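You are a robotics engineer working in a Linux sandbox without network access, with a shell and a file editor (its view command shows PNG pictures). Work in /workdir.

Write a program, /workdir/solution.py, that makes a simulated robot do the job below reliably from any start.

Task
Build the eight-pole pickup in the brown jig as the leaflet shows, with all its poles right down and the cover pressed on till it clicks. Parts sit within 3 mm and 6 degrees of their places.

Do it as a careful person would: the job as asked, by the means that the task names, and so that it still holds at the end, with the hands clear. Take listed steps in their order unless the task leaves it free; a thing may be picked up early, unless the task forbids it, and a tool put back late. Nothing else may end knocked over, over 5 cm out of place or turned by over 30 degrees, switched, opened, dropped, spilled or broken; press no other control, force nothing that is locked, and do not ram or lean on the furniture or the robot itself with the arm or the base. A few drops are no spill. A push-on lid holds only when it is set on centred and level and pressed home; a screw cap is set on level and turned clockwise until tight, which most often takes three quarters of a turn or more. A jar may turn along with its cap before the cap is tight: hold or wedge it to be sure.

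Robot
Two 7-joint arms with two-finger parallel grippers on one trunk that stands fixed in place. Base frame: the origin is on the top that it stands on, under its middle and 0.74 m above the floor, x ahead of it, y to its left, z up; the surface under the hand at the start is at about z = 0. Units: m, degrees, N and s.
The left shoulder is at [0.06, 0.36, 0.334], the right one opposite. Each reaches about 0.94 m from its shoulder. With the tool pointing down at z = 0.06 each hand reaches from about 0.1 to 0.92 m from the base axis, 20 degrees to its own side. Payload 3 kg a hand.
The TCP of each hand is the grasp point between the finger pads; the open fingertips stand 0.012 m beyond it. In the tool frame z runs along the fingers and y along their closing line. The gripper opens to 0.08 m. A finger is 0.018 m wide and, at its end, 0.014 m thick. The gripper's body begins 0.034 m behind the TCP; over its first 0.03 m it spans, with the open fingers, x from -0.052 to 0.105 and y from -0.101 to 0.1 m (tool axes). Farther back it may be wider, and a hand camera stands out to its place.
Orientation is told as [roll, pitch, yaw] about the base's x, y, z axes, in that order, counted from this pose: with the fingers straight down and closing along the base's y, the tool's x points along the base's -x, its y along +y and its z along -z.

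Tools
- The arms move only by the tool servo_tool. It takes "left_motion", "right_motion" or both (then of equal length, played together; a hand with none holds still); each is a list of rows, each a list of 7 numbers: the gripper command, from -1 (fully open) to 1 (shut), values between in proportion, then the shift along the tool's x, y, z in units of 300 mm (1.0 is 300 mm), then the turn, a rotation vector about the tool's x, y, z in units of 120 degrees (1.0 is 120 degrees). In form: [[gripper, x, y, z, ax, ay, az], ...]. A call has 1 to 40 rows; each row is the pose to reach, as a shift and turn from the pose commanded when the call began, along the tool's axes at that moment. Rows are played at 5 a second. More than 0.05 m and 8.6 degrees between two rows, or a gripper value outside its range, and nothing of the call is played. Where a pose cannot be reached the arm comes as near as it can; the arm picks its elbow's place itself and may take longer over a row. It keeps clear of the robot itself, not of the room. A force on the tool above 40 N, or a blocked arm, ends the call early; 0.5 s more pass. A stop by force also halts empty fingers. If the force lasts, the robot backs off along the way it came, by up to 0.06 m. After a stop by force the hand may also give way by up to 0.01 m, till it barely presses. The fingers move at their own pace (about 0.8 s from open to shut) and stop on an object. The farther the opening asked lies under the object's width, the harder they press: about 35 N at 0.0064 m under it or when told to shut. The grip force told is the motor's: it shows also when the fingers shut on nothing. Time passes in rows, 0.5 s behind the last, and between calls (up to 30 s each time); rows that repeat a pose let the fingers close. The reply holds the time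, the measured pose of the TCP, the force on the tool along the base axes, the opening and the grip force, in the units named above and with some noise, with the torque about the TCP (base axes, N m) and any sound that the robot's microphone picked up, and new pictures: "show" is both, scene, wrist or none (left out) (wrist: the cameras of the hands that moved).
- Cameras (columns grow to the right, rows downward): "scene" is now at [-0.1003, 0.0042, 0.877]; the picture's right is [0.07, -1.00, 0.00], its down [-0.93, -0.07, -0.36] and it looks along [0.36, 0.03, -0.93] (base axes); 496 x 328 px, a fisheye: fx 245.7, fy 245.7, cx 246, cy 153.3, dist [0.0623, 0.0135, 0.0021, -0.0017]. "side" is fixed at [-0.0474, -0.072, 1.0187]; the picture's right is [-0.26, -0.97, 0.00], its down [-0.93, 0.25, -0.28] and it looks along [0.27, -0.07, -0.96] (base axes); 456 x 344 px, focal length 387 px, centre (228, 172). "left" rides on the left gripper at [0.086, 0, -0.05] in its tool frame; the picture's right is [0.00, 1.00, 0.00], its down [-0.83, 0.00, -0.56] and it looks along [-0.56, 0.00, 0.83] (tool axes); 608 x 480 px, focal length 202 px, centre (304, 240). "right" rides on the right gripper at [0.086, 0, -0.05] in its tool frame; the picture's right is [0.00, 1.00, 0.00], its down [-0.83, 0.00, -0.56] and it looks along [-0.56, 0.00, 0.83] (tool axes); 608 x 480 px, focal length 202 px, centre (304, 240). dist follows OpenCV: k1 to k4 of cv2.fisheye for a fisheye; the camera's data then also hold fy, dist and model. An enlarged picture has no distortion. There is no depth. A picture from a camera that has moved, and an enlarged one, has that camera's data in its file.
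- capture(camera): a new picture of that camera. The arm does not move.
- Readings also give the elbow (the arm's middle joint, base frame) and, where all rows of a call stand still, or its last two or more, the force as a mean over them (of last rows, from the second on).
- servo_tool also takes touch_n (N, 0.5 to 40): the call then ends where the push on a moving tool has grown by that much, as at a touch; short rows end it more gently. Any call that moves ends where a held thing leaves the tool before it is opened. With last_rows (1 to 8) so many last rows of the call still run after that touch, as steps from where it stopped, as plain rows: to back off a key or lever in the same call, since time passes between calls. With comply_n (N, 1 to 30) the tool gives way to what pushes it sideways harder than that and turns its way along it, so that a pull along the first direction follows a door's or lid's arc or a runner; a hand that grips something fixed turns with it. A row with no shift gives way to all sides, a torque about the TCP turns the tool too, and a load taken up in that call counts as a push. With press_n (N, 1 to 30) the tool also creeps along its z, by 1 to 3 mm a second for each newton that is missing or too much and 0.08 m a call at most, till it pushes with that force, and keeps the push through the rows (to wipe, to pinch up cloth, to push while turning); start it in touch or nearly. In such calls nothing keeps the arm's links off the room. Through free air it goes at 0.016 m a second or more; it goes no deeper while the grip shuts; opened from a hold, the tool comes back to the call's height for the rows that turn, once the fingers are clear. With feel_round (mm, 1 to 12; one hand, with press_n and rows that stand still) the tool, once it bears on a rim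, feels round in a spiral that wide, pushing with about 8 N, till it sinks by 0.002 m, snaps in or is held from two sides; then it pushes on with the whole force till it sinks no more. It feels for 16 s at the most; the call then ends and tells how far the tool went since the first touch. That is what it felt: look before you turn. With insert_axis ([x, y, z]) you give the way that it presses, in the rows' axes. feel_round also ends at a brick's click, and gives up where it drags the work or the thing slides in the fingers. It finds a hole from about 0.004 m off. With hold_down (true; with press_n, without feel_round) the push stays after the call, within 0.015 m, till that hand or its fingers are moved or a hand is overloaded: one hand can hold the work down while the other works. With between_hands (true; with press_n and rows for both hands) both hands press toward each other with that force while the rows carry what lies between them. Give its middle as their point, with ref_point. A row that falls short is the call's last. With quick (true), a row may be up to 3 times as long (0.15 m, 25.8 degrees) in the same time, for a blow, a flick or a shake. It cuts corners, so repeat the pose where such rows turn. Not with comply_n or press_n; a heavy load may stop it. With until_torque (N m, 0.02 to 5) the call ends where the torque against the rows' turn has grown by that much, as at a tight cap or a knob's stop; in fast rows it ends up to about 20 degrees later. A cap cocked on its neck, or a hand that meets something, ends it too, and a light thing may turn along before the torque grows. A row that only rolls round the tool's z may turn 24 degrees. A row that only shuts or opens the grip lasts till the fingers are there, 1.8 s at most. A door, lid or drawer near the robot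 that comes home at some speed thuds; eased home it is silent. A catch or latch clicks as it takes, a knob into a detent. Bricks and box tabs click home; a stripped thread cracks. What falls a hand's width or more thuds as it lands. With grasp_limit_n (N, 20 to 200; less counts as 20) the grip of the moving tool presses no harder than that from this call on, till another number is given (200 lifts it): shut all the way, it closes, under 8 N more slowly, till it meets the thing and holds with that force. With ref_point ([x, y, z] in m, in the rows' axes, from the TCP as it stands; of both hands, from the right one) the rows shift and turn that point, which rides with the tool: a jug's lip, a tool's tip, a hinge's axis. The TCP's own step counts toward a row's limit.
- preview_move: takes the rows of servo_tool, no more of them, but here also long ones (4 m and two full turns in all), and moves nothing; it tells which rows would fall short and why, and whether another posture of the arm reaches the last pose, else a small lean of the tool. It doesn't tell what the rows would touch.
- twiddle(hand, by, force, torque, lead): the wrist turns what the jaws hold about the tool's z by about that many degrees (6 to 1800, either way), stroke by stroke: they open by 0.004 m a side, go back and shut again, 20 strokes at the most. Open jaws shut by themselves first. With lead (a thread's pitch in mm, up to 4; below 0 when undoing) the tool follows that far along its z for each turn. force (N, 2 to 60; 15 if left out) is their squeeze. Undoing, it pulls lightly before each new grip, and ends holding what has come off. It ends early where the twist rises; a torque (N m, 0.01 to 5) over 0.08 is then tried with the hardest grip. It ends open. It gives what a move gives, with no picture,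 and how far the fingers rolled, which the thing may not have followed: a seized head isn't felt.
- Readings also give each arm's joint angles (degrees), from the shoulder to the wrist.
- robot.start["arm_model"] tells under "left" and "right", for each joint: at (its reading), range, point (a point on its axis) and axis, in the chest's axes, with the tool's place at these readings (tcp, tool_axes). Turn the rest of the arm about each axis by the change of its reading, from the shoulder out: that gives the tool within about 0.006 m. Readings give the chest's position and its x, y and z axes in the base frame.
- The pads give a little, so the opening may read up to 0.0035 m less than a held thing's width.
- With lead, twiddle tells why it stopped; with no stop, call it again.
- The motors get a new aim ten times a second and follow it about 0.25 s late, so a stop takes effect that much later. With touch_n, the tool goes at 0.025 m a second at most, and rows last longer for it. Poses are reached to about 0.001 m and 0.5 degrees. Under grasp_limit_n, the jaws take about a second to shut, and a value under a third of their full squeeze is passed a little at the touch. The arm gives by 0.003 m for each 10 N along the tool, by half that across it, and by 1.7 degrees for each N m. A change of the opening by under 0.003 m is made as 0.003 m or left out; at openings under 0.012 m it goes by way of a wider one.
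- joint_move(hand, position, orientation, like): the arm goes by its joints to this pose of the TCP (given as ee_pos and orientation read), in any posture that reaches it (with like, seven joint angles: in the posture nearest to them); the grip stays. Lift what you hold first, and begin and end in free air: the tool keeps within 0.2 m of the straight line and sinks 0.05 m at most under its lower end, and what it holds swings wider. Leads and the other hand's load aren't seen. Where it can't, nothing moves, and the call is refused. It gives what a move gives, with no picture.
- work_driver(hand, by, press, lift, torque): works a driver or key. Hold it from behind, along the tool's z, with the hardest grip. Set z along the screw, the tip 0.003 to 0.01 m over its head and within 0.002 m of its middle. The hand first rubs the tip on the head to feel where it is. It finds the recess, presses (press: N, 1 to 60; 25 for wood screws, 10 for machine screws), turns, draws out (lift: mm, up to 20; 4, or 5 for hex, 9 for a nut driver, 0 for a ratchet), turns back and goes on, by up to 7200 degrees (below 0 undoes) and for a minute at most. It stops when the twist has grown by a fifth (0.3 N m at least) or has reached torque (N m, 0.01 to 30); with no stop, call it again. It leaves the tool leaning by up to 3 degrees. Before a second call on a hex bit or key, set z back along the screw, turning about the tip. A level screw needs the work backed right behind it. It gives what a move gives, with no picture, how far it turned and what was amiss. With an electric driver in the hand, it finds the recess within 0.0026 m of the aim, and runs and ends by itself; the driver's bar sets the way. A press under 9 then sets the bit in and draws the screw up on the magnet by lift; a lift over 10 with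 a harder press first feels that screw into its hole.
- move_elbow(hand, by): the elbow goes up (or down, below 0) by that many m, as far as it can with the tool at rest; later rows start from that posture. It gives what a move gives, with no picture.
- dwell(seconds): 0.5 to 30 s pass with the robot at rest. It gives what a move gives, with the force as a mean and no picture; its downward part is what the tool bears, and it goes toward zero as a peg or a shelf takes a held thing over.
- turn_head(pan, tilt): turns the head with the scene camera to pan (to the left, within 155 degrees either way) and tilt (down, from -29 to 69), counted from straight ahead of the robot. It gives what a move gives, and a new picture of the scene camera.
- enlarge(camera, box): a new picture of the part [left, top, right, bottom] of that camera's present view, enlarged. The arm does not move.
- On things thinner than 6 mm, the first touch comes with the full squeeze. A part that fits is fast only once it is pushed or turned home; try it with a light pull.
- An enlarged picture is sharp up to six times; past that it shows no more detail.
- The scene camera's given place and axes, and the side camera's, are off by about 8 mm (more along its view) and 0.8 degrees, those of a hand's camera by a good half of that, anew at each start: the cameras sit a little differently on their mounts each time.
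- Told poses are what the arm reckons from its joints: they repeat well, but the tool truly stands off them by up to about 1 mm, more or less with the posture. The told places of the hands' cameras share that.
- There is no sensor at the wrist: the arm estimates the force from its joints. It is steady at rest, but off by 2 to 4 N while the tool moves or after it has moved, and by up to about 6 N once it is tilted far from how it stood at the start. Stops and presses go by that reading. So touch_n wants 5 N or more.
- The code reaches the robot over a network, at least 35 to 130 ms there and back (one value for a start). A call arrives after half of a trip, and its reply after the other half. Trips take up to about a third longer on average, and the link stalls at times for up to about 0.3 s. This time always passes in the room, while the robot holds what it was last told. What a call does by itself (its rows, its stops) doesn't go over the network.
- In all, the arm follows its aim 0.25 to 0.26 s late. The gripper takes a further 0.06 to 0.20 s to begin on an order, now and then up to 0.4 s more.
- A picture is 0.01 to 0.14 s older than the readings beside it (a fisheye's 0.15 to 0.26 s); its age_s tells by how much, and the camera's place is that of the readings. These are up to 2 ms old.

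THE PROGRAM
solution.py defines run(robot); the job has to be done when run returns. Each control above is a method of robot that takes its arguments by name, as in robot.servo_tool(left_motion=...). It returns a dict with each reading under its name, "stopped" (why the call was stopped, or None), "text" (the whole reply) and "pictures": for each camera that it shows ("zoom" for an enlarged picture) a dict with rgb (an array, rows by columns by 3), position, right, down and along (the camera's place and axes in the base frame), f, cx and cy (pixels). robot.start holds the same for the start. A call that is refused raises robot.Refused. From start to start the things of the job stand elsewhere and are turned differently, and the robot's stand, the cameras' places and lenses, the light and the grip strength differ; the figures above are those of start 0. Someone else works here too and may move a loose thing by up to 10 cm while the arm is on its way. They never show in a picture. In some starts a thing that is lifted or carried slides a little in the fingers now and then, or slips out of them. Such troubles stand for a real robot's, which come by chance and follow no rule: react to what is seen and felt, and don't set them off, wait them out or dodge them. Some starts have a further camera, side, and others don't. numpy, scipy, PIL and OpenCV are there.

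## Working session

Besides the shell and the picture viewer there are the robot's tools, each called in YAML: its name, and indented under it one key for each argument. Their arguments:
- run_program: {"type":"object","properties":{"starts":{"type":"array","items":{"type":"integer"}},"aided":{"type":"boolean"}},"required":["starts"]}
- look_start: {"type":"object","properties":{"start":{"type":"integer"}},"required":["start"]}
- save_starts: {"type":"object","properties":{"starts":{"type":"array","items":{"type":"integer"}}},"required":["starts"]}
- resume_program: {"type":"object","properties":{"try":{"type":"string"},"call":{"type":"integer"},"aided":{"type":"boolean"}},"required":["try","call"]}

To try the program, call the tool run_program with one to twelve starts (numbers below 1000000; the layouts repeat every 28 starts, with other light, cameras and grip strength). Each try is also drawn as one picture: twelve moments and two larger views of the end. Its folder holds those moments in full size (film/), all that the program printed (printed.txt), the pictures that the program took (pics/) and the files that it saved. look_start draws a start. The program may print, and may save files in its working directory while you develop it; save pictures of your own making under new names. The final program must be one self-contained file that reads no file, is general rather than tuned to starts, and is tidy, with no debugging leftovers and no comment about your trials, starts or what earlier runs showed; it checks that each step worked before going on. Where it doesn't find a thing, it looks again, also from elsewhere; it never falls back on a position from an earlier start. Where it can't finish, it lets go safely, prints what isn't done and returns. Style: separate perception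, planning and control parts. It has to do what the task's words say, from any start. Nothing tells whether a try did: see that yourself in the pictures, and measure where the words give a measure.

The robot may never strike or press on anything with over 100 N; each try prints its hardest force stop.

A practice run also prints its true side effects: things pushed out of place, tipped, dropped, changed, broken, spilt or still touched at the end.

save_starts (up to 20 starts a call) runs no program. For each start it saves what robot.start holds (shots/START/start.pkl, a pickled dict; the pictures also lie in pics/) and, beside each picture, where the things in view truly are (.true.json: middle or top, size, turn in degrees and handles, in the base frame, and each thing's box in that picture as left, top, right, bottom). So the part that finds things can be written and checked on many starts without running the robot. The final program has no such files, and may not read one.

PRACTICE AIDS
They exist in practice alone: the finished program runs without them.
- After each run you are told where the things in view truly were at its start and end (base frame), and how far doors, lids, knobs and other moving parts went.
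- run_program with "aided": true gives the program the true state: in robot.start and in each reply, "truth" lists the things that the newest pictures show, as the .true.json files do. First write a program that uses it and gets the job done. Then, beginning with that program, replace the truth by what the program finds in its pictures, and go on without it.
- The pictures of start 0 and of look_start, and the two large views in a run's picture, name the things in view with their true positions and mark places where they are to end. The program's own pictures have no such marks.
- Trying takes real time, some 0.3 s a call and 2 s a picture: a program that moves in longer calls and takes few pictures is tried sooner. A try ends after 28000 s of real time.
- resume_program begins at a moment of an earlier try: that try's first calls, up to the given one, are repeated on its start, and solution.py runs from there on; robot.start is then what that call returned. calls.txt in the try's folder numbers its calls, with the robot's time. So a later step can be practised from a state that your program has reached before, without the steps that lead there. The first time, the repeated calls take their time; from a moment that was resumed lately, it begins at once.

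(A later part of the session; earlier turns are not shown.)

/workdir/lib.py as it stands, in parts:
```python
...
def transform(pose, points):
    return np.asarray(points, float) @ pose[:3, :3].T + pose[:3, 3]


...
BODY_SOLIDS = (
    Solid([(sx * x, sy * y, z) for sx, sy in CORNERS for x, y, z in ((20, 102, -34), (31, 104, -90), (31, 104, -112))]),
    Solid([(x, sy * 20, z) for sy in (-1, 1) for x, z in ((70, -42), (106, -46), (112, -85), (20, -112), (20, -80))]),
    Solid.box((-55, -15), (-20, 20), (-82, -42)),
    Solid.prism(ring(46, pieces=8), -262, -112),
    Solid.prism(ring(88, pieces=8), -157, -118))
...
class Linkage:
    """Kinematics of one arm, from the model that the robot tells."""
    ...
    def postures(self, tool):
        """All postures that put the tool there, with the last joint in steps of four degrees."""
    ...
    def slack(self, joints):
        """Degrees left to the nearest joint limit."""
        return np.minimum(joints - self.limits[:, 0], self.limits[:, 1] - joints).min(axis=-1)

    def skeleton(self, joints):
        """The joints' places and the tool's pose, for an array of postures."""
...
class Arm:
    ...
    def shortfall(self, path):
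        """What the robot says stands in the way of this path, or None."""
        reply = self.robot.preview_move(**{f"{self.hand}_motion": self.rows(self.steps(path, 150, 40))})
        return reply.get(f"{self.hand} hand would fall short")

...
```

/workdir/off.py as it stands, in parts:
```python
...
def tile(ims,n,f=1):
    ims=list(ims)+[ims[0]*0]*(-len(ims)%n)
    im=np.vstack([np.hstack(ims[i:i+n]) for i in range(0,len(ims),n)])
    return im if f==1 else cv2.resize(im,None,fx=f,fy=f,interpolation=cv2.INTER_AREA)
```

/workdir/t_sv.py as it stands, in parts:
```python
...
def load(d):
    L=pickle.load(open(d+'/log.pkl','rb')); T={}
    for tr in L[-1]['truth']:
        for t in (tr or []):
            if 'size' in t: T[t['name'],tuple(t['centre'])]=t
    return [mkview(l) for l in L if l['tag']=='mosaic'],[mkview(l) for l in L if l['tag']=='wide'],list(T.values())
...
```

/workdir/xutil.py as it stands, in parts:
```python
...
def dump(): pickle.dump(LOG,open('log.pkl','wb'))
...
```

run_program:
  starts: [0,1,2,3,4,5,6,7,8,9,10,11]
  aided: true

```text
start 0: the program ran to its end; ended at 40 s after 142 calls; force stops 0; side effects: none; picture: runs/011_start0/film.png
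truly, at the start (base frame, m): brass baseplate middle [0.246, -0.26, 0.009], turned 130.0 degrees; flat ceramic magnet middle [0.143, -0.117, 0.003], turned -122.0 degrees; wound copper coil middle [0.225, -0.043, 0.006], turned 2.0 degrees; wound copper coil middle [0.111, -0.219, 0.006], turned 71.0 degrees; steel pole piece middle [0.341, -0.415, 0.012], turned -29.0 degrees; steel pole piece middle [0.435, -0.035, 0.012], turned -109.0 degrees; steel pole piece middle [0.454, -0.104, 0.012], turned 95.0 degrees; steel pole piece middle [0.281, -0.369, 0.012], turned 123.0 degrees; steel pole piece middle [0.346, -0.313, 0.012], turned 35.0 degrees; steel pole piece middle [0.389, -0.189, 0.012], turned -40.0 degrees; cream pickup cover middle [0.34, -0.066, 0.008], turned -6.0 degrees; boxed tuner set middle [0.3, -0.575, 0.017], turned -90.0 degrees; pickup leaflet middle [0.581, -0.15, 0.133], turned -90.0 degrees; carton leaflet middle [0.504, -0.72, 0.133], turned -90.0 degrees; boxed knob set middle [0.3, -0.7, 0.015], turned -90.0 degrees; boxed pickup middle [0.225, -0.46, 0.018], turned 0.0 degrees
truly, at the end (base frame, m): brass baseplate middle [0.246, -0.26, 0.009], turned 130.0 degrees; flat ceramic magnet middle [0.143, -0.117, 0.003], turned -122.0 degrees; wound copper coil middle [0.225, -0.043, 0.006], turned 2.0 degrees; wound copper coil middle [0.111, -0.219, 0.006], turned 71.0 degrees; steel pole piece middle [0.341, -0.415, 0.012], turned -29.0 degrees; steel pole piece middle [0.435, -0.035, 0.012], turned -109.0 degrees; steel pole piece middle [0.454, -0.104, 0.012], turned 95.0 degrees; steel pole piece middle [0.281, -0.369, 0.012], turned 123.0 degrees; steel pole piece middle [0.236, -0.106, 0.012], turned -135.0 degrees;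 steel pole piece middle [0.346, -0.313, 0.012], turned 35.0 degrees; steel pole piece middle [0.167, -0.177, 0.012], turned 176.0 degrees; steel pole piece middle [0.389, -0.189, 0.012], turned -40.0 degrees; cream pickup cover middle [0.34, -0.066, 0.008], turned -6.0 degrees; boxed pickup middle [0.225, -0.46, 0.018], turned 0.0 degrees; hardware leaflet middle [0.614, 0.38, 0.133], turned -90.0 degrees; pickup leaflet middle [0.581, -0.15, 0.133], turned -90.0 degrees
truly, parts that move: brown shipping carton left top flap turns from 90 (shut) to 0 (open) degrees: 0 at the start, 0 to 0 on the way, 0 at the end; brown shipping carton back top flap turns from 90 (shut) to 0 (open) degrees: 0 at the start, 0 to 0 on the way, 0 at the end
cal True [ 0.31  1.19 -3.96 -0.78  0.25  0.17]
cal True [-1.81 -3.06  0.22 -0.16  0.18 -0.02]
real 133.19174885749817

start 1: the program ran to its end; ended at 49 s after 150 calls; force stops 0; side effects: none; picture: runs/011_start1/film.png
truly, at the start (base frame, m): brass baseplate middle [0.159, -0.109, 0.009], turned -99.0 degrees; flat ceramic magnet middle [0.278, -0.283, 0.003], turned -4.0 degrees; wound copper coil middle [0.208, -0.312, 0.006], turned 83.0 degrees; wound copper coil middle [0.452, -0.091, 0.006], turned -78.0 degrees; steel pole piece middle [0.446, -0.021, 0.012], turned -106.0 degrees; steel pole piece middle [0.408, -0.404, 0.012], turned 10.0 degrees; steel pole piece middle [0.372, -0.166, 0.012], turned -8.0 degrees; steel pole piece middle [0.298, -0.382, 0.012], turned -10.0 degrees; steel pole piece middle [0.381, -0.195, 0.012], turned -68.0 degrees; steel pole piece middle [0.373, -0.234, 0.012], turned 77.0 degrees; cream pickup cover middle [0.329, -0.071, 0.008], turned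 -120.0 degrees; pickup leaflet middle [0.59, -0.14, 0.133], turned -91.0 degrees; carton leaflet middle [0.504, -0.72, 0.133], turned -90.0 degrees; boxed tuner set middle [0.3, -0.575, 0.017], turned -90.0 degrees; boxed pickup middle [0.225, -0.46, 0.018], turned 0.0 degrees; boxed knob set middle [0.3, -0.7, 0.015], turned -90.0 degrees
truly, at the end (base frame, m): brass baseplate middle [0.159, -0.109, 0.009], turned -99.0 degrees; flat ceramic magnet middle [0.278, -0.283, 0.003], turned -4.0 degrees; wound copper coil middle [0.208, -0.312, 0.006], turned 83.0 degrees; wound copper coil middle [0.452, -0.091, 0.006], turned -78.0 degrees; steel pole piece middle [0.157, -0.274, 0.012], turned 66.0 degrees; steel pole piece middle [0.446, -0.021, 0.012], turned -106.0 degrees; steel pole piece middle [0.408, -0.404, 0.012], turned 10.0 degrees; steel pole piece middle [0.372, -0.166, 0.012], turned -8.0 degrees; steel pole piece middle [0.298, -0.382, 0.012], turned -10.0 degrees; steel pole piece middle [0.381, -0.195, 0.012], turned -68.0 degrees; steel pole piece middle [0.373, -0.234, 0.012], turned 77.0 degrees; steel pole piece middle [0.182, -0.213, 0.012], turned -31.0 degrees; cream pickup cover middle [0.329, -0.071, 0.008], turned -120.0 degrees; boxed pickup middle [0.225, -0.46, 0.018], turned 0.0 degrees; hardware leaflet middle [0.614, 0.38, 0.133], turned -90.0 degrees; boxed tuner set middle [0.3, -0.575, 0.017], turned -90.0 degrees
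cal True [-3.84 -1.16  2.85  0.02  0.    0.02]
cal True [-2.74 -3.05  4.28 -0.14  0.32  0.52]
real 151.23597526550293

start 2: the program ran to its end; ended at 48 s after 146 calls; force stops 0; side effects: none; picture: runs/011_start2/film.png
truly, at the start (base frame, m): brass baseplate middle [0.232, -0.262, 0.009], turned -135.0 degrees; flat ceramic magnet middle [0.1, -0.488, 0.003], turned 79.0 degrees; wound copper coil middle [0.204, -0.382, 0.006], turned -89.0 degrees; wound copper coil middle [0.193, -0.539, 0.006], turned 76.0 degrees; steel pole piece middle [0.244, -0.334, 0.012], turned 161.0 degrees; steel pole piece middle [0.245, -0.536, 0.012], turned 178.0 degrees; steel pole piece middle [0.323, -0.579, 0.012], turned -147.0 degrees; steel pole piece middle [0.256, -0.492, 0.012], turned -32.0 degrees; steel pole piece middle [0.385, -0.458, 0.012], turned -163.0 degrees; steel pole piece middle [0.411, -0.608, 0.012], turned -66.0 degrees; steel pole piece middle [0.336, -0.315, 0.012], turned 94.0 degrees; cream pickup cover middle [0.411, -0.299, 0.008], turned -75.0 degrees; brown shipping carton left bottom flap middle [0.03, -0.8, 0.008], turned to 0.0 degrees (shut 90.0, open 0.0); brown shipping carton left wall middle [0.115, -0.8, 0.008], turned to 2.0 degrees (shut 90.0, open 0.0); hardware leaflet middle [0.614, 0.18, 0.133], turned -90.0 degrees; brown shipping carton front bottom flap middle [0.026, -0.83, 0.002], turned to 0.0 degrees (shut 90.0, open 0.0)
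truly, at the end (base frame, m): brass baseplate middle [0.232, -0.262, 0.009], turned -135.0 degrees; flat ceramic magnet middle [0.1, -0.488, 0.003], turned 79.0 degrees; wound copper coil middle [0.204, -0.382, 0.006], turned -89.0 degrees; wound copper coil middle [0.193, -0.539, 0.006], turned 76.0 degrees; steel pole piece middle [0.244, -0.334, 0.012], turned 161.0 degrees; steel pole piece middle [0.245, -0.536, 0.012], turned 178.0 degrees; steel pole piece middle [0.323, -0.579, 0.012], turned -147.0 degrees; steel pole piece middle [0.425, -0.543, 0.012], turned -62.0 degrees; steel pole piece middle [0.256, -0.492, 0.012], turned -32.0 degrees; steel pole piece middle [0.385, -0.458, 0.012], turned -163.0 degrees; steel pole piece middle [0.411, -0.608, 0.012], turned -66.0 degrees; steel pole piece middle [0.336, -0.315, 0.012], turned 94.0 degrees; cream pickup cover middle [0.411, -0.299, 0.008], turned -75.0 degrees; pickup leaflet middle [0.588, -0.33, 0.133], turned -89.0 degrees
truly, parts that move: brown shipping carton left bottom flap turns from 90 (shut) to 0 (open) degrees: 0 at the start, 0 to 0 on the way, 0 at the end; brown shipping carton left wall turns from 90 (shut) to 0 (open) degrees: 2 at the start, 2 to 2 on the way, 2 at the end; brown shipping carton front bottom flap turns from 90 (shut) to 0 (open) degrees: 0 at the start, 0 to 0 on the way, 0 at the end; brown shipping carton left top flap turns from 90 (shut) to 0 (open) degrees: 0 at the start, 0 to 0 on the way, 0 at the end
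cal True [ 1.25  1.4  -2.4   0.13  0.24 -0.25]
cal True [ 7.08  0.97 -9.26 -0.01  0.31  0.02]
real 154.40287113189697

start 3: the program ran to its end; ended at 50 s after 142 calls; force stops 0; side effects: none; picture: runs/011_start3/film.png
truly, at the start (base frame, m): brass baseplate middle [0.105, -0.185, 0.009], turned -55.0 degrees; flat ceramic magnet middle [0.179, -0.207, 0.003], turned -80.0 degrees; wound copper coil middle [0.268, -0.279, 0.006], turned 99.0 degrees; wound copper coil middle [0.322, -0.483, 0.006], turned -93.0 degrees; steel pole piece middle [0.217, -0.253, 0.012], turned 93.0 degrees; steel pole piece middle [0.416, -0.233, 0.012], turned 81.0 degrees; steel pole piece middle [0.383, -0.336, 0.012], turned -136.0 degrees; steel pole piece middle [0.295, -0.118, 0.012], turned -170.0 degrees; steel pole piece middle [0.193, -0.37, 0.012], turned 104.0 degrees; steel pole piece middle [0.279, -0.361, 0.012], turned 33.0 degrees; steel pole piece middle [0.464, -0.307, 0.012], turned -112.0 degrees; steel pole piece middle [0.38, -0.24, 0.012], turned -74.0 degrees; cream pickup cover middle [0.271, -0.171, 0.008], turned -1.0 degrees; pickup leaflet middle [0.589, -0.241, 0.133], turned -93.0 degrees; boxed pickup middle [0.225, -0.56, 0.018], turned 0.0 degrees; boxed tuner set middle [0.3, -0.675, 0.017], turned -90.0 degrees
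truly, at the end (base frame, m): brass baseplate middle [0.105, -0.185, 0.009], turned -55.0 degrees; flat ceramic magnet middle [0.179, -0.207, 0.003], turned -80.0 degrees; wound copper coil middle [0.268, -0.279, 0.006], turned 99.0 degrees; wound copper coil middle [0.322, -0.483, 0.006], turned -93.0 degrees; steel pole piece middle [0.217, -0.253, 0.012], turned 93.0 degrees; steel pole piece middle [0.416, -0.233, 0.012], turned 81.0 degrees; steel pole piece middle [0.383, -0.336, 0.012], turned -136.0 degrees; steel pole piece middle [0.295, -0.118, 0.012], turned -170.0 degrees; steel pole piece middle [0.193, -0.37, 0.012], turned 104.0 degrees; steel pole piece middle [0.279, -0.361, 0.012], turned 33.0 degrees; steel pole piece middle [0.464, -0.307, 0.012], turned -112.0 degrees; steel pole piece middle [0.38, -0.24, 0.012], turned -74.0 degrees; cream pickup cover middle [0.271, -0.171, 0.008], turned -1.0 degrees; pickup leaflet middle [0.589, -0.241, 0.133], turned -93.0 degrees; hardware leaflet middle [0.614, 0.28, 0.133], turned -90.0 degrees; boxed pickup middle [0.225, -0.56, 0.018], turned 0.0 degrees
truly, parts that move: brown shipping carton left top flap turns from 90 (shut) to 0 (open) degrees: 0 at the start, 0 to 0 on the way, 0 at the end
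cal False [-8.87  5.07  9.44 -0.13 -0.27 -0.94]
cal True [-2.65  4.55 -4.61 -0.    0.13 -0.7 ]
real 148.42345690727234

start 4: the program ran to its end; ended at 49 s after 148 calls; force stops 0; side effects: none; picture: runs/011_start4/film.png
truly, at the start (base frame, m): brass baseplate middle [0.242, -0.058, 0.009], turned 90.0 degrees; flat ceramic magnet middle [0.107, -0.237, 0.003], turned 37.0 degrees; wound copper coil middle [0.082, -0.135, 0.006], turned 75.0 degrees; wound copper coil middle [0.447, -0.131, 0.006], turned -87.0 degrees; steel pole piece middle [0.164, -0.098, 0.012], turned 34.0 degrees; steel pole piece middle [0.403, -0.36, 0.012], turned 23.0 degrees; steel pole piece middle [0.307, -0.34, 0.012], turned 38.0 degrees; steel pole piece middle [0.379, -0.225, 0.012], turned 154.0 degrees; steel pole piece middle [0.245, -0.273, 0.012], turned 132.0 degrees; steel pole piece middle [0.216, -0.161, 0.012], turned 177.0 degrees; steel pole piece middle [0.244, -0.211, 0.012], turned 175.0 degrees; steel pole piece middle [0.366, -0.288, 0.012], turned -95.0 degrees; cream pickup cover middle [0.357, -0.063, 0.008], turned 115.0 degrees; pickup leaflet middle [0.585, -0.16, 0.133], turned -90.0 degrees; boxed pickup middle [0.225, -0.46, 0.018], turned 0.0 degrees; boxed tuner set middle [0.3, -0.575, 0.017], turned -90.0 degrees
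truly, at the end (base frame, m): brass baseplate middle [0.242, -0.058, 0.009], turned 90.0 degrees; flat ceramic magnet middle [0.107, -0.237, 0.003], turned 37.0 degrees; wound copper coil middle [0.082, -0.135, 0.006], turned 75.0 degrees; wound copper coil middle [0.447, -0.131, 0.006], turned -87.0 degrees; steel pole piece middle [0.164, -0.098, 0.012], turned 34.0 degrees; steel pole piece middle [0.403, -0.36, 0.012], turned 23.0 degrees; steel pole piece middle [0.307, -0.34, 0.012], turned 38.0 degrees; steel pole piece middle [0.379, -0.225, 0.012], turned 154.0 degrees; steel pole piece middle [0.245, -0.273, 0.012], turned 132.0 degrees; steel pole piece middle [0.216, -0.161, 0.012], turned 177.0 degrees; steel pole piece middle [0.244, -0.211, 0.012], turned 175.0 degrees; steel pole piece middle [0.366, -0.288, 0.012], turned -95.0 degrees; cream pickup cover middle [0.357, -0.063, 0.008], turned 115.0 degrees; boxed pickup middle [0.225, -0.46, 0.018], turned 0.0 degrees; hardware leaflet middle [0.614, 0.38, 0.133], turned -90.0 degrees; pickup leaflet middle [0.585, -0.16, 0.133], turned -90.0 degrees
truly, parts that move: brown shipping carton back top flap turns from 90 (shut) to 0 (open) degrees: 0 at the start, 0 to 0 on the way, 0 at the end
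cal True [ 2.84 -0.79 -2.52  0.01  0.42  0.08]
cal True [ 4.79 -4.34  0.88 -0.45 -0.27  0.3 ]
real 149.8245632648468

start 5: the program ran to its end; ended at 48 s after 146 calls; force stops 0; side effects: none; picture: runs/011_start5/film.png
truly, at the start (base frame, m): brass baseplate middle [0.21, -0.233, 0.009], turned 63.0 degrees; flat ceramic magnet middle [0.3, -0.329, 0.003], turned -119.0 degrees; wound copper coil middle [0.2, -0.344, 0.006], turned -86.0 degrees; wound copper coil middle [0.432, -0.092, 0.006], turned -98.0 degrees; steel pole piece middle [0.469, -0.019, 0.012], turned -143.0 degrees; steel pole piece middle [0.391, -0.07, 0.012], turned -105.0 degrees; steel pole piece middle [0.463, -0.194, 0.012], turned -4.0 degrees; steel pole piece middle [0.309, -0.27, 0.012], turned 36.0 degrees; steel pole piece middle [0.421, -0.381, 0.012], turned -24.0 degrees; steel pole piece middle [0.367, -0.289, 0.012], turned 75.0 degrees; steel pole piece middle [0.37, -0.161, 0.012], turned -63.0 degrees; cream pickup cover middle [0.274, -0.056, 0.008], turned -27.0 degrees; boxed tuner set middle [0.3, -0.575, 0.017], turned -90.0 degrees; pickup leaflet middle [0.594, -0.167, 0.133], turned -89.0 degrees; boxed pickup middle [0.225, -0.46, 0.018], turned 0.0 degrees; carton leaflet middle [0.504, -0.72, 0.133], turned -90.0 degrees
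truly, at the end (base frame, m): brass baseplate middle [0.21, -0.233, 0.009], turned 63.0 degrees; flat ceramic magnet middle [0.3, -0.329, 0.003], turned -119.0 degrees; wound copper coil middle [0.2, -0.344, 0.006], turned -86.0 degrees; wound copper coil middle [0.432, -0.092, 0.006], turned -98.0 degrees; steel pole piece middle [0.469, -0.019, 0.012], turned -143.0 degrees; steel pole piece middle [0.391, -0.07, 0.012], turned -105.0 degrees; steel pole piece middle [0.463, -0.194, 0.012], turned -4.0 degrees; steel pole piece middle [0.309, -0.27, 0.012], turned 36.0 degrees; steel pole piece middle [0.127, -0.062, 0.012], turned 18.0 degrees; steel pole piece middle [0.421, -0.381, 0.012], turned -24.0 degrees; steel pole piece middle [0.367, -0.289, 0.012], turned 75.0 degrees; steel pole piece middle [0.37, -0.161, 0.012], turned -63.0 degrees; cream pickup cover middle [0.274, -0.056, 0.008], turned -27.0 degrees; boxed pickup middle [0.225, -0.46, 0.018], turned 0.0 degrees; hardware leaflet middle [0.614, 0.38, 0.133], turned -90.0 degrees; pickup leaflet middle [0.594, -0.167, 0.133], turned -89.0 degrees
truly, parts that move: brown shipping carton back top flap turns from 90 (shut) to 0 (open) degrees: 0 at the start, 0 to 0 on the way, 0 at the end
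cal True [ 0.65  4.93  5.83 -0.51  0.11  0.04]
cal True [ 2.64 -1.17 -4.92  0.19  0.25 -0.3 ]
real 137.09034752845764

start 6: the program ran to its end; ended at 42 s after 152 calls; force stops 0; side effects: none; picture: runs/011_start6/film.png
truly, at the start (base frame, m): brass baseplate middle [0.159, -0.086, 0.009], turned -174.0 degrees; flat ceramic magnet middle [0.17, -0.178, 0.003], turned -62.0 degrees; wound copper coil middle [0.274, -0.325, 0.006], turned -19.0 degrees; wound copper coil middle [0.449, -0.083, 0.006], turned -109.0 degrees; steel pole piece middle [0.39, -0.348, 0.012], turned 167.0 degrees; steel pole piece middle [0.458, -0.359, 0.012], turned -32.0 degrees; steel pole piece middle [0.375, -0.169, 0.012], turned 34.0 degrees; steel pole piece middle [0.367, -0.3, 0.012], turned 96.0 degrees; cream pickup cover middle [0.353, -0.075, 0.008], turned -4.0 degrees; pickup leaflet middle [0.593, -0.162, 0.133], turned -90.0 degrees; carton leaflet middle [0.504, -0.72, 0.133], turned -90.0 degrees; boxed tuner set middle [0.3, -0.575, 0.017], turned -90.0 degrees; hardware leaflet middle [0.614, 0.38, 0.133], turned -90.0 degrees; teal guitar body middle [0.346, 0.221, 0.035], turned -90.0 degrees; boxed pickup middle [0.225, -0.46, 0.018], turned 0.0 degrees; boxed knob set middle [0.3, -0.7, 0.015], turned -90.0 degrees
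truly, at the end (base frame, m): brass baseplate middle [0.159, -0.086, 0.009], turned -174.0 degrees; flat ceramic magnet middle [0.17, -0.178, 0.003], turned -62.0 degrees; wound copper coil middle [0.274, -0.325, 0.006], turned -19.0 degrees; wound copper coil middle [0.449, -0.083, 0.006], turned -109.0 degrees; steel pole piece middle [0.39, -0.348, 0.012], turned 167.0 degrees; steel pole piece middle [0.09, -0.222, 0.012], turned 119.0 degrees; steel pole piece middle [0.36, -0.015, 0.012], turned 117.0 degrees; steel pole piece middle [0.458, -0.359, 0.012], turned -32.0 degrees; steel pole piece middle [0.142, -0.033, 0.012], turned 53.0 degrees; steel pole piece middle [0.375, -0.169, 0.012], turned 34.0 degrees; steel pole piece middle [0.367, -0.3, 0.012], turned 96.0 degrees; steel pole piece middle [0.227, -0.222, 0.012], turned 70.0 degrees; cream pickup cover middle [0.353, -0.075, 0.008], turned -4.0 degrees; boxed pickup middle [0.225, -0.46, 0.018], turned 0.0 degrees; hardware leaflet middle [0.614, 0.38, 0.133], turned -90.0 degrees; pickup leaflet middle [0.593, -0.162, 0.133], turned -90.0 degrees
truly, parts that move: brown shipping carton left top flap turns from 90 (shut) to 0 (open) degrees: 0 at the start, 0 to 0 on the way, 0 at the end; brown shipping carton back top flap turns from 90 (shut) to 0 (open) degrees: 0 at the start, 0 to 0 on the way, 0 at the end
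cal True [-3.86  2.5   4.83  0.13  0.24  0.18]
cal True [ 5.12 -1.   -6.12 -0.16  0.42  0.36]
real 135.5253553390503

start 7: the program ran to its end; ended at 55 s after 148 calls; force stops 0; side effects: none; picture: runs/011_start7/film.png
truly, at the start (base frame, m): brass baseplate middle [0.242, -0.317, 0.009], turned 42.0 degrees; flat ceramic magnet middle [0.154, -0.155, 0.003], turned -85.0 degrees; wound copper coil middle [0.21, -0.167, 0.006], turned -94.0 degrees; wound copper coil middle [0.442, -0.13, 0.006], turned -73.0 degrees; steel pole piece middle [0.358, -0.272, 0.012], turned -64.0 degrees; steel pole piece middle [0.373, -0.355, 0.012], turned 17.0 degrees; steel pole piece middle [0.372, -0.307, 0.012], turned 47.0 degrees; steel pole piece middle [0.463, -0.351, 0.012], turned -39.0 degrees; steel pole piece middle [0.454, -0.017, 0.012], turned 127.0 degrees; steel pole piece middle [0.267, -0.136, 0.012], turned -46.0 degrees; steel pole piece middle [0.375, -0.409, 0.012], turned 103.0 degrees; steel pole piece middle [0.266, -0.177, 0.012], turned -118.0 degrees; cream pickup cover middle [0.253, -0.055, 0.008], turned -15.0 degrees; pickup leaflet middle [0.594, -0.146, 0.133], turned -88.0 degrees; boxed tuner set middle [0.3, -0.575, 0.017], turned -90.0 degrees; boxed pickup middle [0.225, -0.46, 0.018], turned 0.0 degrees
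truly, at the end (base frame, m): brass baseplate middle [0.242, -0.317, 0.009], turned 42.0 degrees; flat ceramic magnet middle [0.154, -0.155, 0.003], turned -85.0 degrees; wound copper coil middle [0.21, -0.167, 0.006], turned -94.0 degrees; wound copper coil middle [0.442, -0.13, 0.006], turned -73.0 degrees; steel pole piece middle [0.358, -0.272, 0.012], turned -64.0 degrees; steel pole piece middle [0.373, -0.355, 0.012], turned 17.0 degrees; steel pole piece middle [0.372, -0.307, 0.012], turned 47.0 degrees; steel pole piece middle [0.463, -0.351, 0.012], turned -39.0 degrees; steel pole piece middle [0.454, -0.017, 0.012], turned 127.0 degrees; steel pole piece middle [0.267, -0.136, 0.012], turned -46.0 degrees; steel pole piece middle [0.375, -0.409, 0.012], turned 103.0 degrees; steel pole piece middle [0.266, -0.177, 0.012], turned -118.0 degrees; cream pickup cover middle [0.253, -0.055, 0.008], turned -15.0 degrees; boxed pickup middle [0.225, -0.46, 0.018], turned 0.0 degrees; hardware leaflet middle [0.614, 0.38, 0.133], turned -90.0 degrees; boxed tuner set middle [0.3, -0.575, 0.017], turned -90.0 degrees
truly, parts that move: brown shipping carton back top flap turns from 90 (shut) to 0 (open) degrees: 0 at the start, 0 to 0 on the way, 0 at the end
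cal True [ 0.17 -2.17 -5.62 -0.01  0.02 -0.05]
cal True [ 0.72  1.26 -3.25 -0.24  0.09  0.28]
real 158.3829128742218

start 8: the program ran to its end; ended at 44 s after 142 calls; force stops 0; side effects: none; picture: runs/011_start8/film.png
truly, at the start (base frame, m): brass baseplate middle [0.111, -0.163, 0.009], turned 62.0 degrees; flat ceramic magnet middle [0.142, -0.267, 0.003], turned 73.0 degrees; wound copper coil middle [0.216, -0.273, 0.006], turned -136.0 degrees; wound copper coil middle [0.326, -0.366, 0.006], turned -150.0 degrees; steel pole piece middle [0.445, -0.029, 0.012], turned 164.0 degrees; steel pole piece middle [0.419, -0.096, 0.012], turned -2.0 degrees; steel pole piece middle [0.284, -0.273, 0.012], turned -159.0 degrees; steel pole piece middle [0.401, -0.152, 0.012], turned -73.0 degrees; steel pole piece middle [0.269, -0.199, 0.012], turned 39.0 degrees; steel pole piece middle [0.408, -0.125, 0.012], turned -96.0 degrees; cream pickup cover middle [0.336, -0.061, 0.008], turned -4.0 degrees; pickup leaflet middle [0.581, -0.196, 0.133], turned -89.0 degrees; boxed tuner set middle [0.3, -0.575, 0.017], turned -90.0 degrees; carton leaflet middle [0.504, -0.72, 0.133], turned -90.0 degrees; boxed pickup middle [0.225, -0.46, 0.018], turned 0.0 degrees; boxed knob set middle [0.3, -0.7, 0.015], turned -90.0 degrees
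truly, at the end (base frame, m): brass baseplate middle [0.111, -0.163, 0.009], turned 62.0 degrees; flat ceramic magnet middle [0.142, -0.267, 0.003], turned 73.0 degrees; wound copper coil middle [0.216, -0.273, 0.006], turned -136.0 degrees; wound copper coil middle [0.326, -0.366, 0.006], turned -150.0 degrees; steel pole piece middle [0.445, -0.029, 0.012], turned 164.0 degrees; steel pole piece middle [0.177, -0.001, 0.012], turned -13.0 degrees; steel pole piece middle [0.419, -0.096, 0.012], turned -2.0 degrees; steel pole piece middle [0.284, -0.273, 0.012], turned -159.0 degrees; steel pole piece middle [0.401, -0.152, 0.012], turned -73.0 degrees; steel pole piece middle [0.269, -0.199, 0.012], turned 39.0 degrees; steel pole piece middle [0.241, -0.07, 0.012], turned -136.0 degrees; steel pole piece middle [0.408, -0.125, 0.012], turned -96.0 degrees; cream pickup cover middle [0.336, -0.061, 0.008], turned -4.0 degrees; pickup leaflet middle [0.581, -0.196, 0.133], turned -89.0 degrees; boxed pickup middle [0.225, -0.46, 0.018], turned 0.0 degrees; hardware leaflet middle [0.614, 0.38, 0.133], turned -90.0 degrees
truly, parts that move: brown shipping carton back top flap turns from 90 (shut) to 0 (open) degrees: 0 at the start, 0 to 0 on the way, 0 at the end
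cal True [ 1.75  1.1  -1.19  0.1  -0.06 -0.41]
cal True [ 1.57  2.43 -1.87 -0.39  0.42 -0.09]
real 132.1027317047119

start 9: the program ran to its end; ended at 41 s after 144 calls; force stops 0; side effects: none; picture: runs/011_start9/film.png
truly, at the start (base frame, m): brass baseplate middle [0.104, -0.187, 0.009], turned -92.0 degrees; flat ceramic magnet middle [0.334, -0.35, 0.003], turned 33.0 degrees; wound copper coil middle [0.231, -0.359, 0.006], turned -59.0 degrees; wound copper coil middle [0.45, -0.106, 0.006], turned -82.0 degrees; steel pole piece middle [0.332, -0.278, 0.012], turned -24.0 degrees; steel pole piece middle [0.385, -0.211, 0.012], turned -128.0 degrees; steel pole piece middle [0.386, -0.159, 0.012], turned 89.0 degrees; cream pickup cover middle [0.364, -0.074, 0.008], turned 42.0 degrees; pickup leaflet middle [0.592, -0.242, 0.133], turned -91.0 degrees; carton leaflet middle [0.504, -0.72, 0.133], turned -90.0 degrees; boxed tuner set middle [0.3, -0.575, 0.017], turned -90.0 degrees; boxed pickup middle [0.225, -0.46, 0.018], turned 0.0 degrees; boxed knob set middle [0.3, -0.7, 0.015], turned -90.0 degrees; teal guitar body middle [0.346, 0.221, 0.035], turned -90.0 degrees; brown shipping carton left top flap middle [0.2, -0.6, 0.008], turned to 0.0 degrees (shut 90.0, open 0.0); hardware leaflet middle [0.614, 0.38, 0.133], turned -90.0 degrees
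truly, at the end (base frame, m): brass baseplate middle [0.104, -0.187, 0.009], turned -92.0 degrees; flat ceramic magnet middle [0.334, -0.35, 0.003], turned 33.0 degrees; wound copper coil middle [0.231, -0.359, 0.006], turned -59.0 degrees; wound copper coil middle [0.45, -0.106, 0.006], turned -82.0 degrees; steel pole piece middle [0.332, -0.278, 0.012], turned -24.0 degrees; steel pole piece middle [0.279, -0.218, 0.012], turned 146.0 degrees; steel pole piece middle [0.385, -0.211, 0.012], turned -128.0 degrees; steel pole piece middle [0.255, -0.272, 0.012], turned 0.0 degrees; steel pole piece middle [0.264, -0.063, 0.012], turned 64.0 degrees; steel pole piece middle [0.386, -0.159, 0.012], turned 89.0 degrees; steel pole piece middle [0.248, -0.242, 0.012], turned -18.0 degrees; steel pole piece middle [0.196, -0.262, 0.012], turned 45.0 degrees; cream pickup cover middle [0.364, -0.074, 0.008], turned 42.0 degrees; pickup leaflet middle [0.592, -0.242, 0.133], turned -91.0 degrees; boxed pickup middle [0.225, -0.46, 0.018], turned 0.0 degrees; hardware leaflet middle [0.614, 0.38, 0.133], turned -90.0 degrees
truly, parts that move: brown shipping carton left top flap turns from 90 (shut) to 0 (open) degrees: 0 at the start, 0 to 0 on the way, 0 at the end; brown shipping carton back top flap turns from 90 (shut) to 0 (open) degrees: 0 at the start, 0 to 0 on the way, 0 at the end
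cal True [-3.79  2.15  0.46 -0.02  0.07 -0.09]
cal True [-4.38  0.7   1.85  0.22 -0.17  0.32]
real 128.72782444953918

start 10: the program ran to its end; ended at 42 s after 141 calls; force stops 0; side effects: none; picture: runs/011_start10/film.png
truly, at the start (base frame, m): brass baseplate middle [0.19, -0.087, 0.009], turned 85.0 degrees; flat ceramic magnet middle [0.253, -0.306, 0.003], turned -5.0 degrees; wound copper coil middle [0.187, -0.239, 0.006], turned -148.0 degrees; wound copper coil middle [0.431, -0.106, 0.006], turned -87.0 degrees; steel pole piece middle [0.37, -0.175, 0.012], turned -10.0 degrees; steel pole piece middle [0.376, -0.413, 0.012], turned -69.0 degrees; steel pole piece middle [0.269, -0.222, 0.012], turned -77.0 degrees; steel pole piece middle [0.208, -0.353, 0.012], turned -169.0 degrees; steel pole piece middle [0.262, -0.41, 0.012], turned 33.0 degrees; steel pole piece middle [0.259, -0.111, 0.012], turned -44.0 degrees; steel pole piece middle [0.261, -0.364, 0.012], turned 5.0 degrees; cream pickup cover middle [0.352, -0.067, 0.008], turned -1.0 degrees; pickup leaflet middle [0.587, -0.134, 0.133], turned -90.0 degrees; boxed tuner set middle [0.3, -0.575, 0.017], turned -90.0 degrees; boxed pickup middle [0.225, -0.46, 0.018], turned 0.0 degrees; carton leaflet middle [0.504, -0.72, 0.133], turned -90.0 degrees
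truly, at the end (base frame, m): brass baseplate middle [0.19, -0.087, 0.009], turned 85.0 degrees; flat ceramic magnet middle [0.253, -0.306, 0.003], turned -5.0 degrees; wound copper coil middle [0.187, -0.239, 0.006], turned -148.0 degrees; wound copper coil middle [0.431, -0.106, 0.006], turned -87.0 degrees; steel pole piece middle [0.37, -0.175, 0.012], turned -10.0 degrees; steel pole piece middle [0.376, -0.413, 0.012], turned -69.0 degrees; steel pole piece middle [0.104, -0.202, 0.012], turned -83.0 degrees; steel pole piece middle [0.269, -0.222, 0.012], turned -77.0 degrees; steel pole piece middle [0.208, -0.353, 0.012], turned -169.0 degrees; steel pole piece middle [0.262, -0.41, 0.012], turned 33.0 degrees; steel pole piece middle [0.259, -0.111, 0.012], turned -44.0 degrees; steel pole piece middle [0.261, -0.364, 0.012], turned 5.0 degrees; cream pickup cover middle [0.352, -0.067, 0.008], turned -1.0 degrees; boxed pickup middle [0.225, -0.46, 0.018], turned 0.0 degrees; hardware leaflet middle [0.614, 0.38, 0.133], turned -90.0 degrees; boxed tuner set middle [0.3, -0.575, 0.017], turned -90.0 degrees
truly, parts that move: brown shipping carton back top flap turns from 90 (shut) to 0 (open) degrees: 0 at the start, 0 to 0 on the way, 0 at the end
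cal True [ 5.88 -2.87 -0.37 -0.19  0.43 -0.05]
cal True [-0.73  0.57 -5.08 -0.34  0.29  0.07]
real 131.97434282302856

start 11: the program ran to its end; ended at 44 s after 151 calls; force stops 0; side effects: none; picture: runs/011_start11/film.png
truly, at the start (base frame, m): brass baseplate middle [0.164, -0.102, 0.009], turned -21.0 degrees; flat ceramic magnet middle [0.333, -0.304, 0.003], turned -69.0 degrees; wound copper coil middle [0.241, -0.288, 0.006], turned -137.0 degrees; wound copper coil middle [0.453, -0.065, 0.006], turned -111.0 degrees; steel pole piece middle [0.4, -0.4, 0.012], turned -118.0 degrees; steel pole piece middle [0.382, -0.223, 0.012], turned -86.0 degrees; steel pole piece middle [0.289, -0.118, 0.012], turned 82.0 degrees; steel pole piece middle [0.38, -0.252, 0.012], turned -23.0 degrees; cream pickup cover middle [0.283, -0.055, 0.008], turned -8.0 degrees; pickup leaflet middle [0.596, -0.16, 0.133], turned -90.0 degrees; carton leaflet middle [0.504, -0.72, 0.133], turned -90.0 degrees; boxed tuner set middle [0.3, -0.575, 0.017], turned -90.0 degrees; boxed pickup middle [0.225, -0.46, 0.018], turned 0.0 degrees; boxed knob set middle [0.3, -0.7, 0.015], turned -90.0 degrees; brown shipping carton left top flap middle [0.2, -0.6, 0.008], turned to 0.0 degrees (shut 90.0, open 0.0); brown shipping carton front top flap middle [0.204, -0.63, 0.002], turned to 0.0 degrees (shut 90.0, open 0.0)
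truly, at the end (base frame, m): brass baseplate middle [0.164, -0.102, 0.009], turned -21.0 degrees; flat ceramic magnet middle [0.333, -0.304, 0.003], turned -69.0 degrees; wound copper coil middle [0.241, -0.288, 0.006], turned -137.0 degrees; wound copper coil middle [0.453, -0.065, 0.006], turned -111.0 degrees; steel pole piece middle [0.4, -0.4, 0.012], turned -118.0 degrees; steel pole piece middle [0.382, -0.223, 0.012], turned -86.0 degrees; steel pole piece middle [0.242, -0.363, 0.012], turned 18.0 degrees; steel pole piece middle [0.219, -0.162, 0.012], turned 15.0 degrees; steel pole piece middle [0.166, -0.187, 0.012], turned -103.0 degrees; steel pole piece middle [0.234, -0.215, 0.012], turned -25.0 degrees; steel pole piece middle [0.289, -0.118, 0.012], turned 82.0 degrees; steel pole piece middle [0.38, -0.252, 0.012], turned -23.0 degrees; cream pickup cover middle [0.283, -0.055, 0.008], turned -8.0 degrees; boxed pickup middle [0.225, -0.46, 0.018], turned 0.0 degrees; hardware leaflet middle [0.614, 0.38, 0.133], turned -90.0 degrees; pickup leaflet middle [0.596, -0.16, 0.133], turned -90.0 degrees
truly, parts that move: brown shipping carton left top flap turns from 90 (shut) to 0 (open) degrees: 0 at the start, 0 to 0 on the way, 0 at the end; brown shipping carton front top flap turns from 90 (shut) to 0 (open) degrees: 0 at the start, 0 to 0 on the way, 0 at the end; brown shipping carton back top flap turns from 90 (shut) to 0 (open) degrees: 0 at the start, 0 to 0 on the way, 0 at the end
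cal True [ 1.32  3.19 -3.39 -0.1  -0.19 -0.41]
cal True [ 2.8   0.16 -6.89 -0.38  0.4   0.4 ]
real 143.44841694831848
```

```bash
cd /workdir; cat > t_pv.py <<'E'
import pickle,glob,re,collections
from lib import *
np.set_printoptions(suppress=True,precision=0,linewidth=200)
PV=[]
for d in sorted(glob.glob('runs/011_*')):
    L=pickle.load(open(d+'/log.pkl','rb'))[-1]
    for p in L['PV']: p['start']=L['start']; PV.append(p)
pickle.dump(PV,open('pv.pkl','wb'))
C=collections.Counter()
for p in PV:
    s=p['r'].get(p['hand']+' hand would fall short')
    C[p['hand'],re.sub(r'[-\d.]+','#',str(s))[:330]]+=1
for k,v in C.most_common(22): print(v,k)
print([p['r'] for p in PV if len(p['r'])>3][0])
E
python t_pv.py
```

```text
253 ('left', 'None')
203 ('right', 'None')
71 ('right', "row #, #, #, # (row #: the arm would meet the robot's body; short by # m and # degrees; another posture of the arm reaches the last pose)")
61 ('left', 'row #, #, # (row #: the arm would meet the other arm; short by # m and # degrees; no clear posture reaches the last pose from here)')
41 ('right', "row #, #, # (row #: the arm would meet the robot's body; short by # m and # degrees; another posture of the arm reaches the last pose)")
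40 ('right', "row #, #, #, # (row #: the arm would meet the robot's body; short by # m and # degrees; no clear posture reaches the last pose from here; it does with the tool turned by [#, #, #] degrees about the base axes)")
35 ('right', "row #, #, #, #, # (row #: the arm would meet the robot's body; short by # m and # degrees; another posture of the arm reaches the last pose)")
30 ('right', "row #, #, # (row #: the arm would meet the robot's body; short by # m and # degrees; no clear posture reaches the last pose from here; it does with the tool turned by [#, #, #] degrees about the base axes)")
27 ('right', 'row #, #, # (row #: joint # at its end (# is at the shoulder); short by # m and # degrees; another posture of the arm reaches the last pose)')
23 ('left', 'row #, # (row #: the arm would meet the other arm; short by # m and # degrees; another posture of the arm reaches the last pose)')
23 ('left', 'row #, #, #, # (row #: the arm would meet the other arm; short by # m and # degrees; no clear posture reaches the last pose from here)')
22 ('right', "row #, # (row #: the arm would meet the robot's body; short by # m and # degrees; another posture of the arm reaches the last pose)")
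21 ('right', "row #, #, #, #, # (row #: the arm would meet the robot's body; short by # m and # degrees; no clear posture reaches the last pose from here; it does with the tool turned by [#, #, #] degrees about the base axes)")
20 ('right', 'row #, #, #, # (row #: joint # at its end (# is at the shoulder); short by # m and # degrees; another posture of the arm reaches the last pose)')
17 ('left', "row #, # (row #: the arm would meet the robot's body; short by # m and # degrees; no clear posture reaches the last pose from here; it does with the tool turned by [#, #, #] degrees about the base axes)")
17 ('right', 'row #, #, # (row #: joint # at its end (# is at the shoulder); short by # m and # degrees; no clear posture reaches the last pose from here; it does with the tool turned by [#, #, #] degrees about the base axes)')
17 ('right', "row #, #, # (row #: the arm would meet the robot's body; short by # m and # degrees; no clear posture reaches the last pose from here)")
16 ('left', 'row #, # (row #: the arm would meet the other arm; short by # m and # degrees; no clear posture reaches the last pose from here)')
16 ('right', "row #, #, #, # (row #: the arm would meet the robot's body; short by # m and # degrees; no clear posture reaches the last pose from here)")
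16 ('right', 'row #, # (row #: joint # at its end (# is at the shoulder); short by # m and # degrees; another posture of the arm reaches the last pose)')
16 ('left', "row #, # (row #: the arm would meet the robot's body; short by # m and # degrees; no clear posture reaches the last pose from here)")
11 ('left', 'row #, #, # (row #: the arm would meet the other arm; short by # m and # degrees; no clear posture reaches the last pose from here; it does with the tool turned by [#, #, #] degrees about the base axes)')Traceback (most recent call last):
  File "/workdir/t_pv.py", line 14, in <module>
    print([p['r'] for p in PV if len(p['r'])>3][0])
          ~~~~~~~~~~~~~~~~~~~~~~~~~~~~~~~~~~~~~^^^
IndexError: list index out of range
```

```bash
cd /workdir; cat > t_pv2.py <<'E'
import pickle,re
from lib import *
np.set_printoptions(suppress=True,precision=0,linewidth=200)
PV=pickle.load(open('pv.pkl','rb'))
def seg(P,a,b):
    d=b-a; t=(((P-a)*d).sum(-1)/(d*d).sum(-1)).clip(0,1); return np.linalg.norm(P-a-t[...,None]*d,axis=-1)
H=np.vstack([s.corners for s in BODY_SOLIDS[:3]]); 
H=np.vstack([H,[(x,0,z) for x in (-31,31) for z in (-60,-110)]])
F=[];Y=[];LK={};INFO=[]
for p in PV:
    h=p['hand']; o='left' if h=='right' else 'right'
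    lk=Linkage(p['start'],h); s=p['r'].get(h+' hand would fall short')
    y=0 if s is None else 1 if 'another posture' in s else 2 if 'no clear' in s else 3
    Q=lk.postures(p['T']); P,_=lk.skeleton(Q); T=p['T']
    own=np.array([60,360 if h=='left' else -360,0.]); oth=own*(1,-1,1); up=np.array([0,0,333.])
    hp=transform(T,H)[None]; fl=transform(T,[(0,0,-130),(0,0,-207),(0,0,-250)])[None]
    W=P[:,5][:,None]; E=P[:,3][:,None]; S=P[:,1][:,None]; fore=W+(E-W)*np.array([0,.15,.3,.5,.75,1])[None,:,None]
    n=len(Q); b=lambda d:np.broadcast_to(d.min(-1),(n,))
    f=np.stack([b(seg(hp,own,own+up)),b(seg(fl,own,own+up)),b(seg(fore[:,:3],own,own+up)),b(seg(hp,S,E)),b(seg(fl,S,E)),
       b(seg(hp,oth,oth+up)),b(seg(fl,oth,oth+up)),b(seg(fore,oth,oth+up)),b(seg(hp,W+(E-W)*.2,E)),lk.slack(Q),b(seg(fore,np.array([-100,0,0.]),np.array([-100,0,900.]))),P[:,3,2],b(seg(fl,W+(E-W)*.4,E))],1)
    F.append(f);Y.append(y);INFO.append((h,p['par'],s,Q))
pickle.dump((F,Y,INFO),open('pvf.pkl','wb'))
Y=np.array(Y); print(np.bincount(Y))
names='hand-col fl-col fore-col hand-up fl-up hand-oth fl-oth fore-oth hand-fore slack mast elbowz fl-fore'.split()
A=np.vstack(F); idx=np.repeat(np.arange(len(F)),[len(f) for f in F]); ok=Y<2; use=Y<3
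def pred(t): return np.bincount(idx,(A>t).all(1),len(F))>0
def loss(t):
    p=pred(t); return (p&~ok&use).sum()+(~p&ok).sum()
t=np.zeros(len(names))
for it in range(5):
    for k in range(len(t)):
        g=np.arange(0,260,3.) if k!=9 else np.arange(0,15.); l=[]
        for v in g: u=t.copy(); u[k]=v; l.append(loss(u))
        t[k]=g[np.argmin(l)]
    p=pred(t); print(dict(zip(names,t.astype(int).tolist())),'false ok',(p&~ok&use).sum(),'false no',(~p&ok).sum(),'of',ok.sum(),(~ok).sum())
for i in np.flatnonzero(p&~ok)[:25]: print(INFO[i][0],np.array(INFO[i][1]),(F[i]>t).all(1).sum(),re.sub(r'short by.*degrees;','',INFO[i][2])[10:130])
E
python t_pv2.py
```

```text
[456 331 389]
{'hand-col': 93, 'fl-col': 108, 'fore-col': 186, 'hand-up': 0, 'fl-up': 0, 'hand-oth': 93, 'fl-oth': 96, 'fore-oth': 180, 'hand-fore': 0, 'slack': 0, 'mast': 177, 'elbowz': 0, 'fl-fore': 0} false ok 22 false no 9 of 787 389
{'hand-col': 93, 'fl-col': 108, 'fore-col': 186, 'hand-up': 0, 'fl-up': 0, 'hand-oth': 93, 'fl-oth': 96, 'fore-oth': 180, 'hand-fore': 0, 'slack': 0, 'mast': 177, 'elbowz': 0, 'fl-fore': 0} false ok 22 false no 9 of 787 389
{'hand-col': 93, 'fl-col': 108, 'fore-col': 186, 'hand-up': 0, 'fl-up': 0, 'hand-oth': 93, 'fl-oth': 96, 'fore-oth': 180, 'hand-fore': 0, 'slack': 0, 'mast': 177, 'elbowz': 0, 'fl-fore': 0} false ok 22 false no 9 of 787 389
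{'hand-col': 93, 'fl-col': 108, 'fore-col': 186, 'hand-up': 0, 'fl-up': 0, 'hand-oth': 93, 'fl-oth': 96, 'fore-oth': 180, 'hand-fore': 0, 'slack': 0, 'mast': 177, 'elbowz': 0, 'fl-fore': 0} false ok 22 false no 9 of 787 389
{'hand-col': 93, 'fl-col': 108, 'fore-col': 186, 'hand-up': 0, 'fl-up': 0, 'hand-oth': 93, 'fl-oth': 96, 'fore-oth': 180, 'hand-fore': 0, 'slack': 0, 'mast': 177, 'elbowz': 0, 'fl-fore': 0} false ok 22 false no 9 of 787 389
right [ 73. -41.  29. 173.   0.] 51 3, 4, 5, 6 (row 1: the arm would meet the robot's body;  no clear posture reaches the last pose from here; it does with 
right [ 113.  -65.   15. -119.    0.] 71 3, 4 (row 1: the arm would meet the robot's body;  no clear posture reaches the last pose from here; it does with the to
left [ 274. -276.   34.   10.  -20.] 8 row 2: the arm would meet the other arm;  no clear posture reaches the last pose from here; it does with the tool turned
left [ 302. -342.   45.   41.  -10.] 7 row 3: the arm would meet the other arm;  no clear posture reaches the last pose from here; it does with the tool turned
right [ 67. -68.  39.  50. -10.] 54 3, 4 (row 1: joint 4 at its end (1 is at the shoulder);  no clear posture reaches the last pose from here; it does with 
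right [ 138. -219.   19.  106.   10.] 55 3, 4 (row 1: the arm would meet the robot's body;  no clear posture reaches the last pose from here; it does with the to
right [ 238. -309.   18.  -18.    0.] 34 3 (row 1: the arm would meet the robot's body;  no clear posture reaches the last pose from here; it does with the tool 
right [ 82. -82.  37.  41.  40.] 33  4: the arm would meet the robot's body;  no clear posture reaches the last pose from here; it does with the tool turned
right [ 113. -215.   34.   20.   20.] 28 3, 4 (row 1: the arm would meet the robot's body;  no clear posture reaches the last pose from here; it does with the to
right [ 82. -47.  39.  36.  40.] 31  4: the arm would meet the robot's body;  no clear posture reaches the last pose from here; it does with the tool turned
left [ 109. -208.   39.   15.   30.] 32 row 3: the arm would meet the robot's body;  no clear posture reaches the last pose from here; it does with the tool tur
right [ 71. -36.  34.  20.  20.] 50 row 3: the arm would meet the robot's body;  no clear posture reaches the last pose from here)
right [ 110. -190.   39. -124.   10.] 21 3, 4, 5 (row 1: joint 4 at its end (1 is at the shoulder);  no clear posture reaches the last pose from here; it does wi
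right [  82. -157.   16.   82.    0.] 23 3, 4 (row 1: joint 4 at its end (1 is at the shoulder);  no clear posture reaches the last pose from here; it does with 
left [ 136. -176.   39.  -32.   20.] 26 row 2: the arm would meet the robot's body;  no clear posture reaches the last pose from here; it does with the tool tur
right [ 142. -163.   18.  -66.   20.] 52 3, 4 (row 1: the arm would meet the robot's body;  no clear posture reaches the last pose from here; it does with the to
right [ 84. -45.  29.  71.  30.] 26 row 3: the arm would meet the robot's body;  no clear posture reaches the last pose from here)
left [ 101. -192.   26.  118.    0.] 20 6 (row 4: the arm would meet the robot's body;  no clear posture reaches the last pose from here; it does with the tool 
right [ 277. -362.   31.  -26.  -20.] 38 row 1: joint 4 at its end (1 is at the shoulder);  no clear posture reaches the last pose from here; it does with the to
right [ 86. -82.  33.  51.  30.] 33 row 3: the arm would meet the robot's body;  no clear posture reaches the last pose from here; it does with the tool tur
right [116. -67.  23.  71.  10.] 62 3, 4 (row 1: the arm would meet the robot's body;  no clear posture reaches the last pose from here; it does with the to
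right [ 206. -350.   30. -152.  -10.] 51 4, 5 (row 2: the arm would meet the robot's body;  no clear posture reaches the last pose from here; it does with the to
```

```bash
cd /workdir; python - <<'E'
import t_sv,off
from lib import *
M,W,T=t_sv.load('runs/011_start3')
cv2.imwrite('v/a.png',off.tile([cv2.resize(m.rgb[:,:,::-1],(1000,526)) for m in M],2))
print([m.rgb.shape for m in M])
E
```

```text
[(960, 1824, 3), (960, 1824, 3), (960, 1824, 3), (960, 1824, 3)]
```

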